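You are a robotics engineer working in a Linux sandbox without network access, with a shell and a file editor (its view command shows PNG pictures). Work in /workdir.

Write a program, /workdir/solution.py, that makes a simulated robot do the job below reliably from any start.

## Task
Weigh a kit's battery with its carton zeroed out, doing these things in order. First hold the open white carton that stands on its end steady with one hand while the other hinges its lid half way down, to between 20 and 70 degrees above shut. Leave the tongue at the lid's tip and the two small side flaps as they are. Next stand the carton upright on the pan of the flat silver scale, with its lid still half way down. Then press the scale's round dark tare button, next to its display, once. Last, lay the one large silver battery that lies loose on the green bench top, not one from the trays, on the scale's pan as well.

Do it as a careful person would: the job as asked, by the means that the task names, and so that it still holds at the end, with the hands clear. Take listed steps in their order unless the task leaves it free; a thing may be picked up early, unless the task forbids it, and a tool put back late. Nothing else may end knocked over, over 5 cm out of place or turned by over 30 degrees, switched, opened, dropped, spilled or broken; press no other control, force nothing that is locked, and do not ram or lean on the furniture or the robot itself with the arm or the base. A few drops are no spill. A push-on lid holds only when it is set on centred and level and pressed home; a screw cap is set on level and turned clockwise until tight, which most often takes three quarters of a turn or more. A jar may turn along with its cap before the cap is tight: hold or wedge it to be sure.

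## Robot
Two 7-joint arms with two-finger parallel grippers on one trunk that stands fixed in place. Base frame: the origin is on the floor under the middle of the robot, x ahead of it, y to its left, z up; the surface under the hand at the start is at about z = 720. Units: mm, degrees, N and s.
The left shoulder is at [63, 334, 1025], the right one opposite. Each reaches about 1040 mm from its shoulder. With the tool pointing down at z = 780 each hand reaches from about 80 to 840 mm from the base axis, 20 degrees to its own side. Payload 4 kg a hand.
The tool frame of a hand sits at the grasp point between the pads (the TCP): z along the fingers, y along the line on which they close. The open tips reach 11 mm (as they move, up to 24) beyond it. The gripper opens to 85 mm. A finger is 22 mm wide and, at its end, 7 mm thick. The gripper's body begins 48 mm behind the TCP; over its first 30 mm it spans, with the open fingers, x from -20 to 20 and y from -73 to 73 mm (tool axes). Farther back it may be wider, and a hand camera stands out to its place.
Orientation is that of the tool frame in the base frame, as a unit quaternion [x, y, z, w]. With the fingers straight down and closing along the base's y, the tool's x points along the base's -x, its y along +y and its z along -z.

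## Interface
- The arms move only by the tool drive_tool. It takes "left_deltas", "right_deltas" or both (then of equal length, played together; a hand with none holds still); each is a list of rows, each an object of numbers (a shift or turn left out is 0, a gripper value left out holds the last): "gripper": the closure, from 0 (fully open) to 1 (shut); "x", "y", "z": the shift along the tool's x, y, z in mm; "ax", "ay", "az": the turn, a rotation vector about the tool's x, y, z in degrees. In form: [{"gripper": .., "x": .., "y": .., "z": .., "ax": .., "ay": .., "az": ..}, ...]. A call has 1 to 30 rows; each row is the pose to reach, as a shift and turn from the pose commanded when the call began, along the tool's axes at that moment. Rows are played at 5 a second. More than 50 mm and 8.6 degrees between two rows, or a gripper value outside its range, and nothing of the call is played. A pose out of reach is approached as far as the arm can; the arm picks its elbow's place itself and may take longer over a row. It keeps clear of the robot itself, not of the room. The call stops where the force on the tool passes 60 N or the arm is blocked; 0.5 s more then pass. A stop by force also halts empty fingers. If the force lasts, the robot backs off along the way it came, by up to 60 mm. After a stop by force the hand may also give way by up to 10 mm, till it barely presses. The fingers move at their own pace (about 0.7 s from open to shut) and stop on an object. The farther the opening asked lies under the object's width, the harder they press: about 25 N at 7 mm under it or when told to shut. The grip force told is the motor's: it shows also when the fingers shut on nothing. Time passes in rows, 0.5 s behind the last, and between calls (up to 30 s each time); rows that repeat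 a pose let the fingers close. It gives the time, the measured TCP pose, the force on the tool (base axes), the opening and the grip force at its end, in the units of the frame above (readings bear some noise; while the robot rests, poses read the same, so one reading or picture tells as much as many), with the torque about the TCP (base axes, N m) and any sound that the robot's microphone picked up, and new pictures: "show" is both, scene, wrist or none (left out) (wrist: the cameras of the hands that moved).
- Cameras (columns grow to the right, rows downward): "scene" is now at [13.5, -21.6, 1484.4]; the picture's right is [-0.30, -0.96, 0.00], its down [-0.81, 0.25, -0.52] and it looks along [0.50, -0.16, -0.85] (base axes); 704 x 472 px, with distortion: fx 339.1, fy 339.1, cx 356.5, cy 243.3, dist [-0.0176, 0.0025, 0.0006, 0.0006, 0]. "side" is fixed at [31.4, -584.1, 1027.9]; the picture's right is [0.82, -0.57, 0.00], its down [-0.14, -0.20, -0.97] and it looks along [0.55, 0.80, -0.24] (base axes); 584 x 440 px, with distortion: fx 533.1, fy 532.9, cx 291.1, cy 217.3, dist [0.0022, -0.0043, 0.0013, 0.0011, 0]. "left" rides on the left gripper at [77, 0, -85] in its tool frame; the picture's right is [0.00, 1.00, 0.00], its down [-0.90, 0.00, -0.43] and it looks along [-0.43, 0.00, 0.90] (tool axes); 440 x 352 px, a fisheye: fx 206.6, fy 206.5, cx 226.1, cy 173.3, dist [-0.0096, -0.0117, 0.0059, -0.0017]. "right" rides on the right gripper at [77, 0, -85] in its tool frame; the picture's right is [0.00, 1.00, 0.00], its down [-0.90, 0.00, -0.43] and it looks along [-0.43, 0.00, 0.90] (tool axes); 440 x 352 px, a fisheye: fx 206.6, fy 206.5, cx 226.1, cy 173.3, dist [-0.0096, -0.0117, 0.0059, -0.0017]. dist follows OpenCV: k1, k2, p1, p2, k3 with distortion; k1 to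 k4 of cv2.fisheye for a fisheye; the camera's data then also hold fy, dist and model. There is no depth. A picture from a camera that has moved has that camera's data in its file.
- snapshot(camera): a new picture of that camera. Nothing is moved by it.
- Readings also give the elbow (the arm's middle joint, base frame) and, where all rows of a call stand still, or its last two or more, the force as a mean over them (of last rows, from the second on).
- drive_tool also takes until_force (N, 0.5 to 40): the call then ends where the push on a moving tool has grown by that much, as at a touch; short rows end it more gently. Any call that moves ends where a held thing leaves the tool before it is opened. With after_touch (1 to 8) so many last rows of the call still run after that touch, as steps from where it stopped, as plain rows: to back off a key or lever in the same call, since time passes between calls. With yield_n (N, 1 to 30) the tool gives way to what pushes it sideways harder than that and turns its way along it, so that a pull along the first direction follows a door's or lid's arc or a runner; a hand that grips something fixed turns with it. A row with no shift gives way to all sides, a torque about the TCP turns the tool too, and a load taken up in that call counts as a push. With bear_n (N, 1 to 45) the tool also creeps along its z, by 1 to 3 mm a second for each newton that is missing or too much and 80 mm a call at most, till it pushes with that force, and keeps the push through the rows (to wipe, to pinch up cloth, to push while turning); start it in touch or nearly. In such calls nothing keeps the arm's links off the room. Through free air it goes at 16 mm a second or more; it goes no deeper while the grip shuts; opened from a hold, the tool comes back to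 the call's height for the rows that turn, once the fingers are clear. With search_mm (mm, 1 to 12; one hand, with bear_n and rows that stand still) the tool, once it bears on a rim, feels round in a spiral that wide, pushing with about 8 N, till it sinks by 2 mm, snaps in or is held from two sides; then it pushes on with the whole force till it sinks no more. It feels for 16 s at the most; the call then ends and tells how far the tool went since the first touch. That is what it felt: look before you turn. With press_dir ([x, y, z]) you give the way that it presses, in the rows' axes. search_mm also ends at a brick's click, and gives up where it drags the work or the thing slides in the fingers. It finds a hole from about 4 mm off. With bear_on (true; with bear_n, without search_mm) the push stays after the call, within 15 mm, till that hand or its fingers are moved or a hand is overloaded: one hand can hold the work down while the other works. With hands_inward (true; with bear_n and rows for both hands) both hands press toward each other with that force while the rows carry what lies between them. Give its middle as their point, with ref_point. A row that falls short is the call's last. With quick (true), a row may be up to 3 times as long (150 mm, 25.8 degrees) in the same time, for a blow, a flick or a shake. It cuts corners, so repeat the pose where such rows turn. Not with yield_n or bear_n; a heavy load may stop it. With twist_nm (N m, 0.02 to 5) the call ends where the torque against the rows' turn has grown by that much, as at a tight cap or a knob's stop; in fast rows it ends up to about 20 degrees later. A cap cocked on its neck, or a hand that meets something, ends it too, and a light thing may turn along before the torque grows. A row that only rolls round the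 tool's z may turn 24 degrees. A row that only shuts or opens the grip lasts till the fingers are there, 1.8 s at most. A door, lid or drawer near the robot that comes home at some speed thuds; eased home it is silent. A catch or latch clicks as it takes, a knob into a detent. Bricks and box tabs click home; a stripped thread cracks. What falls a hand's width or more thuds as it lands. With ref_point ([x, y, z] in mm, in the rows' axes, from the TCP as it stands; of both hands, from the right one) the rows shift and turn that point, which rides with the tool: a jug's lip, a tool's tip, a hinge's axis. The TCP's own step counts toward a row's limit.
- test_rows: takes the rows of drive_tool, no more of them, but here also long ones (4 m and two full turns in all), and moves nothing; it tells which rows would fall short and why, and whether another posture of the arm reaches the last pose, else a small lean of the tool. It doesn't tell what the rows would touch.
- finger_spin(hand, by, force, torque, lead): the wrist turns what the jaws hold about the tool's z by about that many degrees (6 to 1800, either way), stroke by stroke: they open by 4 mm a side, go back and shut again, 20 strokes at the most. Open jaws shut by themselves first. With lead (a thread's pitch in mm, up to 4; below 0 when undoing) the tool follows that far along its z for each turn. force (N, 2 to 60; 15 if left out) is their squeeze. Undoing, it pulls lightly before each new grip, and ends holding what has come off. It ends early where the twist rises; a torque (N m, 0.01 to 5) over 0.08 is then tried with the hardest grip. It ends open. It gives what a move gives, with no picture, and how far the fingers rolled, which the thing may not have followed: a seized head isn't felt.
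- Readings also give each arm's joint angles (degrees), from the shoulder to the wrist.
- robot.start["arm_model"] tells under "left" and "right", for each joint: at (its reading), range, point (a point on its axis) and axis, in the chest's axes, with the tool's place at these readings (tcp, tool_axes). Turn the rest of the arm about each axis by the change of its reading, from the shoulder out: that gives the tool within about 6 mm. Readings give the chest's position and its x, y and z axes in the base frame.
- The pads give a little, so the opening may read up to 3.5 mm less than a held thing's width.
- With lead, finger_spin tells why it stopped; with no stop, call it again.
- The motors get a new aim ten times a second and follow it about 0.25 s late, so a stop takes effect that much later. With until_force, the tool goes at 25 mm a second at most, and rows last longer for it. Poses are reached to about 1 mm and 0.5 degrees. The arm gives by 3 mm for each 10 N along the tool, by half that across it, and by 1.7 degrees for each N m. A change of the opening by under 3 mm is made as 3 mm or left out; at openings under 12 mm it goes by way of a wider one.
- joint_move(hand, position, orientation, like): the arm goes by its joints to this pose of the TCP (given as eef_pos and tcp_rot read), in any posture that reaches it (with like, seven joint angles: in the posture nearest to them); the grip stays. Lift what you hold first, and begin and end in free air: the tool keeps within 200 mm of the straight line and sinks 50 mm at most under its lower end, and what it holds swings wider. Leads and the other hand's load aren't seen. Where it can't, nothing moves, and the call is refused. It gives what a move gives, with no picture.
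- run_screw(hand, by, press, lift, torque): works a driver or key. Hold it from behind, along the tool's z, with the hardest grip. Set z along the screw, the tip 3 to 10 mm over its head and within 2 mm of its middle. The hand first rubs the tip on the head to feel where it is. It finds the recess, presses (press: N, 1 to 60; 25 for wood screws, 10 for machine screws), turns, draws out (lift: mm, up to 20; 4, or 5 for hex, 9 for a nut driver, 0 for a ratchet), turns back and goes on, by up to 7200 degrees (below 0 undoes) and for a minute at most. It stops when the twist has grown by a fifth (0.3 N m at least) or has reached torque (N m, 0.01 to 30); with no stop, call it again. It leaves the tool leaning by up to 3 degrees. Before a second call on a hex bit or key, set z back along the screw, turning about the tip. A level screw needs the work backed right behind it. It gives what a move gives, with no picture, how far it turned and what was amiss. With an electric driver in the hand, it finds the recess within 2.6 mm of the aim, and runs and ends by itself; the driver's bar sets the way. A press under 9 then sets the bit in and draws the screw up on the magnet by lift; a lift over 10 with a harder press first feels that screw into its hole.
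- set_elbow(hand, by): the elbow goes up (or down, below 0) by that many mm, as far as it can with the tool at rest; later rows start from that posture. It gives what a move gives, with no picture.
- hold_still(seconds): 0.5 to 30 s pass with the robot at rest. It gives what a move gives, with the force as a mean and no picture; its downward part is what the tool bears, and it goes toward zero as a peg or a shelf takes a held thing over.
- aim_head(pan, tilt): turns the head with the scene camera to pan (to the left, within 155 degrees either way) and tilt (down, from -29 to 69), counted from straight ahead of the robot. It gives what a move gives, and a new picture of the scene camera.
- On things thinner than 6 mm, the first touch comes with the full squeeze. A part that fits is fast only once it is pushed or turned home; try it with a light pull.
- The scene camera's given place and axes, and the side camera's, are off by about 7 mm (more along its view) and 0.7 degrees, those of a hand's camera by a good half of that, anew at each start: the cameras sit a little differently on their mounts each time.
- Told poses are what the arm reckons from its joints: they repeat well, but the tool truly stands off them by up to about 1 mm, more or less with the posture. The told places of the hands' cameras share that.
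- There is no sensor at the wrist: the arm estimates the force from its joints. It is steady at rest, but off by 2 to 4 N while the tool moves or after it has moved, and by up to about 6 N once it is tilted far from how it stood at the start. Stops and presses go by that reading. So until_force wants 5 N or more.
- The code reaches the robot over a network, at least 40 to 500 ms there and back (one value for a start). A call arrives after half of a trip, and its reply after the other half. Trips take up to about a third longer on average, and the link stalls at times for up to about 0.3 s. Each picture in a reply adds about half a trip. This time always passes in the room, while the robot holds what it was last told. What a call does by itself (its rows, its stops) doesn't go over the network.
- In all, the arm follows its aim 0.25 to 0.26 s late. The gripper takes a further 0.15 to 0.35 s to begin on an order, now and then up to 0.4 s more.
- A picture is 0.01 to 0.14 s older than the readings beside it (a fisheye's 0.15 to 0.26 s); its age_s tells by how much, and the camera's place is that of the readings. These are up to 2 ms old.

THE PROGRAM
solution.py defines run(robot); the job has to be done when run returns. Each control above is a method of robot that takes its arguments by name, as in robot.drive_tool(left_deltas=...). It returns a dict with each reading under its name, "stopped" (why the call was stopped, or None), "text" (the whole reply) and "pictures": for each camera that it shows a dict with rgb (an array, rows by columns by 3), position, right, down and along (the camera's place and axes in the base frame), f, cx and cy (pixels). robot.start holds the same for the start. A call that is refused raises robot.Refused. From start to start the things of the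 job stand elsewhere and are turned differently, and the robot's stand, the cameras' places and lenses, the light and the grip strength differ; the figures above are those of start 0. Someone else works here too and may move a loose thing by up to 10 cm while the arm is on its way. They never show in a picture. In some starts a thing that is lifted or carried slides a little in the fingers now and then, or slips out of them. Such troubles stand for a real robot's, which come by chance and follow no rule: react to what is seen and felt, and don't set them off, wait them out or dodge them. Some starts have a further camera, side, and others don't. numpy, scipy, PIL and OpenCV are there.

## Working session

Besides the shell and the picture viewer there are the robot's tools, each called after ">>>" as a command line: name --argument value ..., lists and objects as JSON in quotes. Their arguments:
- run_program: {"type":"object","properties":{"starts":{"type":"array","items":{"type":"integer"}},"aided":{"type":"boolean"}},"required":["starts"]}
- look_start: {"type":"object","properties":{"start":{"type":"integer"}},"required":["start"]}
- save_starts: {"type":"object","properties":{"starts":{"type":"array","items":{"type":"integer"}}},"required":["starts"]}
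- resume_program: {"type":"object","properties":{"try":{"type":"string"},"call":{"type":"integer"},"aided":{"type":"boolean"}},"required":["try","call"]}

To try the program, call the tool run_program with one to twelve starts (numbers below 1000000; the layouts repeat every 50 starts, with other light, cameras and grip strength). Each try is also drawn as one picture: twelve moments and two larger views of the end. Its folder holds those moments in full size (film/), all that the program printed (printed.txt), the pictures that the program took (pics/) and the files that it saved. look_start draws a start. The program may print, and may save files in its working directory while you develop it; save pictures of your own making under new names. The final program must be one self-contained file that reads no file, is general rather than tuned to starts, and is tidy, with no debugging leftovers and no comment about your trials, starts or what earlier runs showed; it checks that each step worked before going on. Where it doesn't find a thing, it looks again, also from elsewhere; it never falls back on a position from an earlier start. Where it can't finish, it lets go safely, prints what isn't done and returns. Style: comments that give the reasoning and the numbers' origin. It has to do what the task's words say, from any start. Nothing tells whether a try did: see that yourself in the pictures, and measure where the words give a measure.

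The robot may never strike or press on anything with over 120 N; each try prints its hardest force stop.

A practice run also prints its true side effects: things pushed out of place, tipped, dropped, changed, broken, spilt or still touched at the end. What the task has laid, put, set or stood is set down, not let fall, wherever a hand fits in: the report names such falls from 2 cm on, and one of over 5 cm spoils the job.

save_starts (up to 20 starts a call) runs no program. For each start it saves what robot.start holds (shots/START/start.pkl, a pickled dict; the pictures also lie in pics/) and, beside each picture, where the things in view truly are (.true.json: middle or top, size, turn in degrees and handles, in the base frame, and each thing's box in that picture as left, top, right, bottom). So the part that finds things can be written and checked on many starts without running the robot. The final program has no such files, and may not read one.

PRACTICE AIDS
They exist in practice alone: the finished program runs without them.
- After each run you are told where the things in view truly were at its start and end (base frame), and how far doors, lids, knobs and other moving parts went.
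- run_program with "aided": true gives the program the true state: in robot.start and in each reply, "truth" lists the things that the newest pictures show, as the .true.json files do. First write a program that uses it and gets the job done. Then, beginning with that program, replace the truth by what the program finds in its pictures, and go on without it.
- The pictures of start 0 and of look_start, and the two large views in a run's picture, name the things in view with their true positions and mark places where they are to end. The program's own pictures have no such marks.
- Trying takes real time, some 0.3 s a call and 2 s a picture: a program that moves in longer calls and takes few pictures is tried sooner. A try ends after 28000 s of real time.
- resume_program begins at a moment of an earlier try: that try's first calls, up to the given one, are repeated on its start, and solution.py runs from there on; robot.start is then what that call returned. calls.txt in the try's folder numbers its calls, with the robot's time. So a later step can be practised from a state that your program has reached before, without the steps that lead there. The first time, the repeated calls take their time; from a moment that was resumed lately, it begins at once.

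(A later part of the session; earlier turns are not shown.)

>>> run_program --starts '[2,3,4,6,7,13]' --aided true

```text
start 2: the program ran to its end; ended at 91 s after 65 calls; force stops 0; side effects: none; picture: runs/007_start2/film.png
truly, at the start (base frame, mm): bar-marked carton middle [464.0, 21.0, 769.0], turned 1.0 degrees; bar-marked carton lid middle [464.0, 37.0, 827.0], turned to 118.0 degrees (shut 0.0, open 150.0); packing scale pan top [668.0, 180.0, 738.0], turned -90.0 degrees; packing scale tare button middle [564.0, 125.0, 739.0], slid to -0.0 (shut 0.0, open 2.0); large battery middle [383.0, -146.0, 724.0], turned 59.0 degrees; kit tub lid middle [610.0, -285.0, 826.0], turned 90.0 degrees; bar-marked carton plain-side flap middle [496.0, 24.0, 824.0], turned to 100.0 degrees (shut 0.0, open 120.0); clear kit tub middle [610.0, -285.0, 770.0], turned 90.0 degrees; bar-marked carton tongue middle [464.0, 44.0, 841.0], turned to 106.0 degrees (shut 18.0, open 108.0); bar-marked carton seam-side flap middle [432.0, 22.0, 824.0], turned to 100.0 degrees (shut 0.0, open 120.0); ink pad middle [630.0, -100.0, 728.0], turned 90.0 degrees; rubber stamp middle [580.0, 20.0, 759.0], turned 95.0 degrees; packing scale middle [650.0, 180.0, 729.0], turned -90.0 degrees; sealed kit carton middle [580.0, 400.0, 731.0], turned 170.0 degrees; tape dispenser middle [790.0, -290.0, 756.0], turned 114.0 degrees; lot card middle [800.0, -100.0, 720.0], turned 99.0 degrees
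truly, at the end (base frame, mm): bar-marked carton middle [694.0, 209.0, 787.0], turned -44.0 degrees; bar-marked carton lid middle [698.0, 212.0, 844.0], turned to 53.5 degrees (shut 0.0, open 150.0); packing scale pan top [668.0, 180.0, 738.0], turned -90.0 degrees; packing scale tare button middle [564.0, 125.0, 739.0], slid to -0.0 (shut 0.0, open 2.0); large battery middle [383.0, -146.0, 724.0], turned 59.0 degrees; kit tub lid middle [610.0, -285.0, 826.0], turned 90.0 degrees; clear kit tub middle [610.0, -285.0, 770.0], turned 90.0 degrees; bar-marked carton seam-side flap middle [672.0, 232.0, 842.0], turned to 99.5 degrees (shut 0.0, open 120.0); sealed kit carton middle [580.0, 400.0, 731.0], turned 170.0 degrees; bar-marked carton tongue middle [691.0, 205.0, 857.0], turned to 106.1 degrees (shut 18.0, open 108.0); sealed kit carton middle [570.0, 530.0, 731.0], turned -175.0 degrees; bar-marked carton plain-side flap middle [719.0, 188.0, 842.0], turned to 99.5 degrees (shut 0.0, open 120.0); ink pad middle [630.0, -100.0, 728.0], turned 90.0 degrees; packing scale middle [650.0, 180.0, 729.0], turned -90.0 degrees; rubber stamp middle [580.0, 20.0, 759.0], turned 95.0 degrees
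truly, parts that move: bar-marked carton lid turns from 0 (shut) to 150 (open) degrees: 118 at the start, 53 to 118 on the way, 53.5 at the end; packing scale tare button slides from 0 (shut) to 2 (open) mm: -0 at the start, -0 to -0 on the way, -0 at the end; bar-marked carton plain-side flap turns from 0 (shut) to 120 (open) degrees: 100 at the start, 99.5 to 100 on the way, 99.5 at the end; bar-marked carton tongue turns from 18 (shut) to 108 (open) degrees: 106 at the start, 106 to 106.1 on the way, 106.1 at the end; bar-marked carton seam-side flap turns from 0 (shut) to 120 (open) degrees: 100 at the start, 99.5 to 100 on the way, 99.5 at the end; tester power switch slides from 0 (shut) to 12 (open) mm: -0 at the start, -0 to -0 on the way, -0 at the end

start 3: the program ran to its end; ended at 141 s after 91 calls; force stops 0; side effects: none; picture: runs/007_start3/film.png
truly, at the start (base frame, mm): bar-marked carton middle [438.0, 10.0, 769.0], turned -159.0 degrees; bar-marked carton lid middle [444.0, -4.0, 827.0], turned to 118.0 degrees (shut 0.0, open 150.0); packing scale pan top [618.0, 130.0, 738.0], turned -90.0 degrees; packing scale tare button middle [514.0, 75.0, 739.0], slid to -0.0 (shut 0.0, open 2.0); large battery middle [429.0, -215.0, 724.0], turned -75.0 degrees; bar-marked carton tongue middle [446.0, -11.0, 841.0], turned to 106.0 degrees (shut 18.0, open 108.0); bar-marked carton seam-side flap middle [469.0, 20.0, 824.0], turned to 100.0 degrees (shut 0.0, open 120.0); bar-marked carton plain-side flap middle [409.0, -3.0, 824.0], turned to 100.0 degrees (shut 0.0, open 120.0); kit tub lid middle [560.0, -335.0, 826.0], turned 90.0 degrees; rubber stamp middle [530.0, -30.0, 759.0], turned 95.0 degrees; ink pad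 middle [580.0, -150.0, 728.0], turned 90.0 degrees; clear kit tub middle [560.0, -335.0, 770.0], turned 90.0 degrees; packing scale middle [600.0, 130.0, 729.0], turned -90.0 degrees; sealed kit carton middle [530.0, 350.0, 731.0], turned 170.0 degrees; parts scoop middle [720.0, -15.0, 741.0], turned -175.0 degrees; lot card middle [750.0, -150.0, 720.0], turned 99.0 degrees
truly, at the end (base frame, mm): bar-marked carton middle [640.0, 166.0, 787.0], turned -159.0 degrees; bar-marked carton lid middle [642.0, 161.0, 844.0], turned to 55.7 degrees (shut 0.0, open 150.0); packing scale pan top [618.0, 130.0, 738.0], turned -90.0 degrees; packing scale tare button middle [514.0, 75.0, 739.0], slid to -0.0 (shut 0.0, open 2.0); large battery middle [576.0, 117.0, 742.0], turned 90.0 degrees; kit tub lid middle [560.0, -335.0, 826.0], turned 90.0 degrees; sealed kit carton middle [530.0, 350.0, 731.0], turned 170.0 degrees; clear kit tub middle [560.0, -335.0, 770.0], turned 90.0 degrees; bar-marked carton plain-side flap middle [611.0, 153.0, 842.0], turned to 99.5 degrees (shut 0.0, open 120.0); bar-marked carton tongue middle [639.0, 170.0, 857.0], turned to 106.1 degrees (shut 18.0, open 108.0); sealed kit carton middle [520.0, 480.0, 731.0], turned -175.0 degrees; ink pad middle [580.0, -150.0, 728.0], turned 90.0 degrees; rubber stamp middle [530.0, -30.0, 759.0], turned 95.0 degrees; bar-marked carton seam-side flap middle [671.0, 176.0, 842.0], turned to 99.5 degrees (shut 0.0, open 120.0); packing scale middle [600.0, 130.0, 729.0], turned -90.0 degrees; tester power switch middle [355.0, 647.0, 768.0], slid to -0.0 (shut 0.0, open 12.0)
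truly, parts that move: bar-marked carton lid turns from 0 (shut) to 150 (open) degrees: 118 at the start, 55 to 118 on the way, 55.7 at the end; packing scale tare button slides from 0 (shut) to 2 (open) mm: -0 at the start, -0 to -0 on the way, -0 at the end; bar-marked carton tongue turns from 18 (shut) to 108 (open) degrees: 106 at the start, 106 to 106.1 on the way, 106.1 at the end; bar-marked carton seam-side flap turns from 0 (shut) to 120 (open) degrees: 100 at the start, 99.5 to 100 on the way, 99.5 at the end; bar-marked carton plain-side flap turns from 0 (shut) to 120 (open) degrees: 100 at the start, 99.5 to 100 on the way, 99.5 at the end; tester power switch slides from 0 (shut) to 12 (open) mm: -0 at the start, -0 to -0 on the way, -0 at the end

start 4: the program ran to its end; ended at 128 s after 88 calls; force stops 0; side effects: none; picture: runs/007_start4/film.png
truly, at the start (base frame, mm): bar-marked carton middle [470.0, 4.0, 769.0], turned 33.0 degrees; bar-marked carton lid middle [461.0, 17.0, 827.0], turned to 118.0 degrees (shut 0.0, open 150.0); packing scale pan top [668.0, 80.0, 738.0], turned -90.0 degrees; packing scale tare button middle [564.0, 25.0, 739.0], slid to -0.0 (shut 0.0, open 2.0); large battery middle [492.0, -115.0, 724.0], turned -104.0 degrees; bar-marked carton seam-side flap middle [442.0, -12.0, 824.0], turned to 100.0 degrees (shut 0.0, open 120.0); bar-marked carton tongue middle [457.0, 23.0, 841.0], turned to 106.0 degrees (shut 18.0, open 108.0); bar-marked carton plain-side flap middle [496.0, 23.0, 824.0], turned to 100.0 degrees (shut 0.0, open 120.0); sealed kit carton middle [580.0, 300.0, 731.0], turned 170.0 degrees; sealed kit carton middle [570.0, 430.0, 731.0], turned -175.0 degrees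; rubber stamp middle [580.0, -80.0, 759.0], turned 95.0 degrees; packing scale middle [650.0, 80.0, 729.0], turned -90.0 degrees; kit tub lid middle [610.0, -385.0, 826.0], turned 90.0 degrees; black parts bag middle [768.0, 381.0, 742.0]; ink pad middle [630.0, -200.0, 728.0], turned 90.0 degrees; tester power switch middle [405.0, 597.0, 768.0], slid to -0.0 (shut 0.0, open 12.0)
truly, at the end (base frame, mm): bar-marked carton middle [697.0, 107.0, 787.0], turned 123.0 degrees; bar-marked carton lid middle [695.0, 105.0, 842.0], turned to 37.5 degrees (shut 0.0, open 150.0); packing scale pan top [668.0, 80.0, 738.0], turned -90.0 degrees; packing scale tare button middle [564.0, 25.0, 739.0], slid to -0.0 (shut 0.0, open 2.0); large battery middle [664.0, 38.0, 742.0], turned 0.0 degrees; kit tub lid middle [610.0, -385.0, 826.0], turned 90.0 degrees; sealed kit carton middle [580.0, 300.0, 731.0], turned 170.0 degrees; sealed kit carton middle [570.0, 430.0, 731.0], turned -175.0 degrees; rubber stamp middle [580.0, -80.0, 759.0], turned 95.0 degrees; clear kit tub middle [610.0, -385.0, 770.0], turned 90.0 degrees; tester power switch middle [405.0, 597.0, 768.0], slid to -0.0 (shut 0.0, open 12.0); ink pad middle [630.0, -200.0, 728.0], turned 90.0 degrees; bar-marked carton plain-side flap middle [678.0, 133.0, 842.0], turned to 99.6 degrees (shut 0.0, open 120.0); test key middle [404.0, 652.0, 765.0], slid to -0.0 (shut 0.0, open 4.0); bar-marked carton tongue middle [705.0, 112.0, 852.0], turned to 106.1 degrees (shut 18.0, open 108.0); charger tester middle [380.0, 650.0, 746.0], turned 90.0 degrees
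truly, parts that move: bar-marked carton lid turns from 0 (shut) to 150 (open) degrees: 118 at the start, 36.7 to 118 on the way, 37.5 at the end; packing scale tare button slides from 0 (shut) to 2 (open) mm: -0 at the start, -0 to -0 on the way, -0 at the end; bar-marked carton seam-side flap turns from 0 (shut) to 120 (open) degrees: 100 at the start, 99.6 to 100 on the way, 99.6 at the end; bar-marked carton tongue turns from 18 (shut) to 108 (open) degrees: 106 at the start, 106 to 106.1 on the way, 106.1 at the end; bar-marked carton plain-side flap turns from 0 (shut) to 120 (open) degrees: 100 at the start, 99.6 to 100 on the way, 99.6 at the end; tester power switch slides from 0 (shut) to 12 (open) mm: -0 at the start, -0 to -0 on the way, -0 at the end; test key slides from 0 (shut) to 4 (open) mm: -0 at the start, -0 to -0 on the way, -0 at the end

start 6: the program ran to its end; ended at 153 s after 91 calls; force stops 0; side effects: none; picture: runs/007_start6/film.png
truly, at the start (base frame, mm): bar-marked carton middle [399.0, -27.0, 769.0], turned -14.0 degrees; bar-marked carton lid middle [403.0, -12.0, 827.0], turned to 118.0 degrees (shut 0.0, open 150.0); packing scale pan top [618.0, 130.0, 738.0], turned -90.0 degrees; packing scale tare button middle [514.0, 75.0, 739.0], slid to -0.0 (shut 0.0, open 2.0); large battery middle [436.0, -130.0, 724.0], turned 11.0 degrees; kit tub lid middle [560.0, -335.0, 826.0], turned 90.0 degrees; bar-marked carton plain-side flap middle [431.0, -33.0, 824.0], turned to 100.0 degrees (shut 0.0, open 120.0); bar-marked carton tongue middle [404.0, -5.0, 841.0], turned to 106.0 degrees (shut 18.0, open 108.0); packing scale middle [600.0, 130.0, 729.0], turned -90.0 degrees; clear kit tub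 middle [560.0, -335.0, 770.0], turned 90.0 degrees; bar-marked carton seam-side flap middle [368.0, -17.0, 824.0], turned to 100.0 degrees (shut 0.0, open 120.0); ink pad middle [580.0, -150.0, 728.0], turned 90.0 degrees; sealed kit carton middle [530.0, 350.0, 731.0], turned 170.0 degrees; rubber stamp middle [530.0, -30.0, 759.0], turned 95.0 degrees; lot card middle [750.0, -150.0, 720.0], turned 99.0 degrees; tape dispenser middle [740.0, -340.0, 756.0], turned 114.0 degrees
truly, at the end (base frame, mm): bar-marked carton middle [639.0, 170.0, 787.0], turned 16.0 degrees; bar-marked carton lid middle [637.0, 176.0, 845.0], turned to 60.7 degrees (shut 0.0, open 150.0); packing scale pan top [618.0, 130.0, 738.0], turned -90.0 degrees; packing scale tare button middle [514.0, 75.0, 739.0], slid to -0.0 (shut 0.0, open 2.0); large battery middle [597.0, 75.0, 742.0], turned 0.0 degrees; kit tub lid middle [560.0, -335.0, 826.0], turned 90.0 degrees; sealed kit carton middle [530.0, 350.0, 731.0], turned 170.0 degrees; clear kit tub middle [560.0, -335.0, 770.0], turned 90.0 degrees; bar-marked carton tongue middle [640.0, 168.0, 858.0], turned to 106.1 degrees (shut 18.0, open 108.0); sealed kit carton middle [520.0, 480.0, 731.0], turned -175.0 degrees; bar-marked carton plain-side flap middle [669.0, 181.0, 842.0], turned to 99.5 degrees (shut 0.0, open 120.0); ink pad middle [580.0, -150.0, 728.0], turned 90.0 degrees; rubber stamp middle [530.0, -30.0, 759.0], turned 95.0 degrees; packing scale middle [600.0, 130.0, 729.0], turned -90.0 degrees; tester power switch middle [355.0, 647.0, 768.0], slid to -0.0 (shut 0.0, open 12.0); black parts bag middle [718.0, 431.0, 742.0]
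truly, parts that move: bar-marked carton lid turns from 0 (shut) to 150 (open) degrees: 118 at the start, 60.1 to 118 on the way, 60.7 at the end; packing scale tare button slides from 0 (shut) to 2 (open) mm: -0 at the start, -0 to -0 on the way, -0 at the end; bar-marked carton plain-side flap turns from 0 (shut) to 120 (open) degrees: 100 at the start, 99.5 to 100 on the way, 99.5 at the end; bar-marked carton tongue turns from 18 (shut) to 108 (open) degrees: 106 at the start, 106 to 106.1 on the way, 106.1 at the end; bar-marked carton seam-side flap turns from 0 (shut) to 120 (open) degrees: 100 at the start, 99.5 to 100 on the way, 99.5 at the end; tester power switch slides from 0 (shut) to 12 (open) mm: -0 at the start, -0 to -0 on the way, -0 at the end; test key slides from 0 (shut) to 4 (open) mm: -0 at the start, -0 to -0 on the way, -0 at the end

start 7: the program ran to its end; ended at 128 s after 90 calls; force stops 0; side effects: none; picture: runs/007_start7/film.png
truly, at the start (base frame, mm): bar-marked carton middle [440.0, 165.0, 769.0], turned 25.0 degrees; bar-marked carton lid middle [433.0, 179.0, 827.0], turned to 118.0 degrees (shut 0.0, open 150.0); packing scale pan top [618.0, 180.0, 738.0], turned -90.0 degrees; packing scale tare button middle [514.0, 125.0, 739.0], slid to -0.0 (shut 0.0, open 2.0); large battery middle [275.0, -22.0, 724.0], turned 14.0 degrees; bar-marked carton seam-side flap middle [410.0, 153.0, 824.0], turned to 100.0 degrees (shut 0.0, open 120.0); bar-marked carton tongue middle [430.0, 186.0, 841.0], turned to 106.0 degrees (shut 18.0, open 108.0); bar-marked carton plain-side flap middle [468.0, 181.0, 824.0], turned to 100.0 degrees (shut 0.0, open 120.0); rubber stamp middle [530.0, 20.0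, 759.0], turned 95.0 degrees; sealed kit carton middle [530.0, 400.0, 731.0], turned 170.0 degrees; ink pad middle [580.0, -100.0, 728.0], turned 90.0 degrees; kit tub lid middle [560.0, -285.0, 826.0], turned 90.0 degrees; packing scale middle [600.0, 180.0, 729.0], turned -90.0 degrees; sealed kit carton middle [520.0, 530.0, 731.0], turned -175.0 degrees; clear kit tub middle [560.0, -285.0, 770.0], turned 90.0 degrees
truly, at the end (base frame, mm): bar-marked carton middle [640.0, 215.0, 787.0], turned 25.0 degrees; bar-marked carton lid middle [639.0, 218.0, 842.0], turned to 38.4 degrees (shut 0.0, open 150.0); packing scale pan top [618.0, 180.0, 738.0], turned -90.0 degrees; packing scale tare button middle [514.0, 125.0, 739.0], slid to -0.0 (shut 0.0, open 2.0); large battery middle [576.0, 167.0, 742.0], turned 90.0 degrees; kit tub lid middle [560.0, -285.0, 826.0], turned 90.0 degrees; clear kit tub middle [560.0, -285.0, 770.0], turned 90.0 degrees; bar-marked carton seam-side flap middle [610.0, 204.0, 842.0], turned to 99.6 degrees (shut 0.0, open 120.0); sealed kit carton middle [530.0, 400.0, 731.0], turned 170.0 degrees; bar-marked carton tongue middle [644.0, 207.0, 852.0], turned to 106.1 degrees (shut 18.0, open 108.0); bar-marked carton plain-side flap middle [668.0, 231.0, 842.0], turned to 99.6 degrees (shut 0.0, open 120.0); sealed kit carton middle [520.0, 530.0, 731.0], turned -175.0 degrees; ink pad middle [580.0, -100.0, 728.0], turned 90.0 degrees; packing scale middle [600.0, 180.0, 729.0], turned -90.0 degrees; rubber stamp middle [530.0, 20.0, 759.0], turned 95.0 degrees; tape dispenser middle [740.0, -290.0, 756.0], turned 114.0 degrees
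truly, parts that move: bar-marked carton lid turns from 0 (shut) to 150 (open) degrees: 118 at the start, 37.5 to 118 on the way, 38.4 at the end; packing scale tare button slides from 0 (shut) to 2 (open) mm: -0 at the start, -0 to -0 on the way, -0 at the end; bar-marked carton seam-side flap turns from 0 (shut) to 120 (open) degrees: 100 at the start, 99.6 to 100 on the way, 99.6 at the end; bar-marked carton tongue turns from 18 (shut) to 108 (open) degrees: 106 at the start, 106 to 106.1 on the way, 106.1 at the end; bar-marked carton plain-side flap turns from 0 (shut) to 120 (open) degrees: 100 at the start, 99.6 to 100 on the way, 99.6 at the end; tester power switch slides from 0 (shut) to 12 (open) mm: -0 at the start, -0 to -0 on the way, -0 at the end

start 13: the program ran to its end; ended at 124 s after 90 calls; force stops 0; side effects: none; picture: runs/007_start13/film.png
truly, at the start (base frame, mm): bar-marked carton middle [370.0, 100.0, 769.0], turned 90.0 degrees; bar-marked carton lid middle [354.0, 100.0, 827.0], turned to 118.0 degrees (shut 0.0, open 150.0); packing scale pan top [618.0, 130.0, 738.0], turned -90.0 degrees; packing scale tare button middle [514.0, 75.0, 739.0], slid to -0.0 (shut 0.0, open 2.0); large battery middle [424.0, 35.0, 724.0], turned 109.0 degrees; bar-marked carton seam-side flap middle [368.0, 68.0, 824.0], turned to 100.0 degrees (shut 0.0, open 120.0); bar-marked carton tongue middle [347.0, 100.0, 841.0], turned to 106.0 degrees (shut 18.0, open 108.0); bar-marked carton plain-side flap middle [368.0, 132.0, 824.0], turned to 100.0 degrees (shut 0.0, open 120.0); rubber stamp middle [530.0, -30.0, 759.0], turned 95.0 degrees; sealed kit carton middle [530.0, 350.0, 731.0], turned 170.0 degrees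; packing scale middle [600.0, 130.0, 729.0], turned -90.0 degrees; sealed kit carton middle [520.0, 480.0, 731.0], turned -175.0 degrees; ink pad middle [580.0, -150.0, 728.0], turned 90.0 degrees; kit tub lid middle [560.0, -335.0, 826.0], turned 90.0 degrees; black parts bag middle [718.0, 431.0, 742.0]; clear kit tub middle [560.0, -335.0, 770.0], turned 90.0 degrees
truly, at the end (base frame, mm): bar-marked carton middle [643.0, 158.0, 787.0], turned 135.0 degrees; bar-marked carton lid middle [641.0, 156.0, 842.0], turned to 35.6 degrees (shut 0.0, open 150.0); packing scale pan top [618.0, 130.0, 738.0], turned -90.0 degrees; packing scale tare button middle [514.0, 75.0, 739.0], slid to -0.0 (shut 0.0, open 2.0); large battery middle [606.0, 81.0, 742.0], turned 0.0 degrees; kit tub lid middle [560.0, -335.0, 826.0], turned 90.0 degrees; sealed kit carton middle [530.0, 350.0, 731.0], turned 170.0 degrees; clear kit tub middle [560.0, -335.0, 770.0], turned 90.0 degrees; bar-marked carton plain-side flap middle [619.0, 180.0, 842.0], turned to 99.6 degrees (shut 0.0, open 120.0); sealed kit carton middle [520.0, 480.0, 731.0], turned -175.0 degrees; bar-marked carton tongue middle [650.0, 165.0, 851.0], turned to 106.1 degrees (shut 18.0, open 108.0); ink pad middle [580.0, -150.0, 728.0], turned 90.0 degrees; rubber stamp middle [530.0, -30.0, 759.0], turned 95.0 degrees; packing scale middle [600.0, 130.0, 729.0], turned -90.0 degrees; tester power switch middle [355.0, 647.0, 768.0], slid to -0.0 (shut 0.0, open 12.0); black parts bag middle [718.0, 431.0, 742.0]
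truly, parts that move: bar-marked carton lid turns from 0 (shut) to 150 (open) degrees: 118 at the start, 34.7 to 118 on the way, 35.6 at the end; packing scale tare button slides from 0 (shut) to 2 (open) mm: -0 at the start, -0 to -0 on the way, -0 at the end; bar-marked carton seam-side flap turns from 0 (shut) to 120 (open) degrees: 100 at the start, 99.6 to 100 on the way, 99.6 at the end; bar-marked carton tongue turns from 18 (shut) to 108 (open) degrees: 106 at the start, 106 to 106.1 on the way, 106.1 at the end; bar-marked carton plain-side flap turns from 0 (shut) to 120 (open) degrees: 100 at the start, 99.6 to 100 on the way, 99.6 at the end; tester power switch slides from 0 (shut) to 12 (open) mm: -0 at the start, -0 to -0 on the way, -0 at the end; test key slides from 0 (shut) to 4 (open) mm: -0 at the start, -0 to -0 on the way, -0 at the end
```

```bash
cd /workdir; for d in $(ls -d runs/* | tail -6); do echo == $d; grep -E '^\[\(|^push|MOVED|SLIP|TROUBLE|stopped|^end|^tare|^\{' $d/log.txt | cut -c1-170; done
```

```text
== runs/007_start13
[(87, ('left', 180, 24.0), 75), (94, ('left', 180, 34.0), 56), (162, ('left', 90, 34.0), 103), (171, ('right', 0, 24.0), 60)]
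push 12 126.0 0.0
push stop None
pushed to 31 41.2 carton [370.0, 100.0, 769.0] 90.0 0 lid 34.7 tongue 106.1 bat [424.0, 35.0, 724.0] 109.0 0 open 21.6 0.0 11.6 20.6
tare left 4
    drive_tool stopped: None ['heard: click']
{'stopped': None, 'time_s': 80.9, "left joints allow a turn about the tool's z of": [100.0, -350.0], 'a touch in row 8; it went on from row 9': '', 'heard': 'click'} [-0.
end 124.3 carton [643.0, 158.0, 787.0] 135.0 0 lid 35.6 tongue 106.1 bat [606.0, 81.0, 742.0] 0.0 0 open 43.2 85.2 0.0 0.1
== runs/007_start2
[(39, ('right', 90, 34.0), 4), (47, ('right', 0, 34.0), 31), (66, ('right', 90, 24.0), 41), (122, ('right', 0, 24.0), 60)]
push 19 126.0 12.0
push stop None
pushed to 55 43.5 carton [464.0, 21.0, 769.0] 1.0 0 lid 53.0 tongue 106.1 bat [383.0, -146.0, 724.0] 59.0 0 open 0.0 60.3 22.8 17.0
tare left 5
    drive_tool stopped: None ['heard: click']
{'stopped': None, 'time_s': 83.7, "left joints allow a turn about the tool's z of": [360.0, -50.0], 'heard': 'click'} [ 0.7 -0.3 22.5]
TROUBLE no hand has a way to bring the battery to the pan
== runs/007_start3
[(34, ('left', 180, 34.0), 8), (66, ('left', 180, 24.0), 45), (145, ('left', 90, 34.0), 116)]
push 26 126.0 12.0
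push stop None
pushed to 49 45.0 carton [438.0, 10.0, 769.0] -159.0 0 lid 55.0 tongue 106.1 bat [429.0, -215.0, 724.0] -75.0 0 open 21.6 0.0 15.0 31.9
tare left 7
    drive_tool stopped: None ['heard: click']
{'stopped': None, 'time_s': 93.6, "left joints allow a turn about the tool's z of": [220.0, -170.0], 'a touch in row 8; it went on from row 9': '', 'heard': 'click'} [ 0.
end 140.8 carton [640.0, 166.0, 787.0] -159.0 0 lid 55.7 tongue 106.1 bat [576.0, 117.0, 742.0] 90.0 0 open 85.3 43.2 0.2 0.0
== runs/007_start4
[(80, ('left', 180, 34.0), 64), (104, ('left', 0, 24.0), 45), (143, ('right', 90, 34.0), 3), (149, ('right', 90, 24.0), 39)]
push 21 126.0 12.0
push stop None
pushed to 31 38.6 carton [471.0, 4.0, 770.0] 33.0 0 lid 36.7 tongue 106.0 bat [492.0, -115.0, 724.0] -104.0 0 open 21.8 0.0 17.0 35.5
tare left 4
    drive_tool stopped: None ['heard: click']
{'stopped': None, 'time_s': 81.0, "left joints allow a turn about the tool's z of": [60.0, -360.0], 'heard': 'click'} [ 0.6 -0.4 22.5]
end 127.9 carton [697.0, 107.0, 787.0] 123.0 0 lid 37.5 tongue 106.1 bat [664.0, 38.0, 742.0] 0.0 0 open 43.2 84.8 0.0 0.1
== runs/007_start6
[(95, ('right', 0, 34.0), 70), (146, ('right', 90, 34.0), 119), (191, ('right', 180, 34.0), 102)]
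push 19 126.0 12.0
push stop None
pushed to 55 50.3 carton [399.0, -27.0, 769.0] -14.0 0 lid 60.2 tongue 106.1 bat [436.0, -130.0, 724.0] 11.0 0 open 0.0 21.6 16.1 10.7
tare left 3
    drive_tool stopped: None ['heard: click']
{'stopped': None, 'time_s': 103.5, "left joints allow a turn about the tool's z of": [70.0, -360.0], 'heard': 'click'} [ 0.6  0.9 22.5]
end 152.1 carton [639.0, 170.0, 787.0] 16.0 0 lid 60.7 tongue 106.1 bat [597.0, 75.0, 742.0] 0.0 0 open 84.7 43.1 0.0 0.1
== runs/007_start7
[(54, ('right', 0, 34.0), 24), (88, ('right', 0, 24.0), 50), (183, ('right', 90, 34.0), 5), (184, ('right', 90, 24.0), 42)]
push 30 126.0 12.0
push stop None
pushed to 31 47.4 carton [440.0, 165.0, 769.0] 25.0 0 lid 37.5 tongue 106.1 bat [275.0, -22.0, 724.0] 14.0 0 open 0.0 21.6 27.8 16.5
tare left 2
    drive_tool stopped: None ['heard: click']
{'stopped': None, 'time_s': 90.1, "left joints allow a turn about the tool's z of": [360.0, -50.0], 'heard': 'click'} [ 0.6 -0.1 22.6]
end 128.2 carton [640.0, 215.0, 787.0] 25.0 0 lid 38.4 tongue 106.1 bat [576.0, 167.0, 742.0] 90.0 0 open 43.2 84.8 0.0 0.0
```

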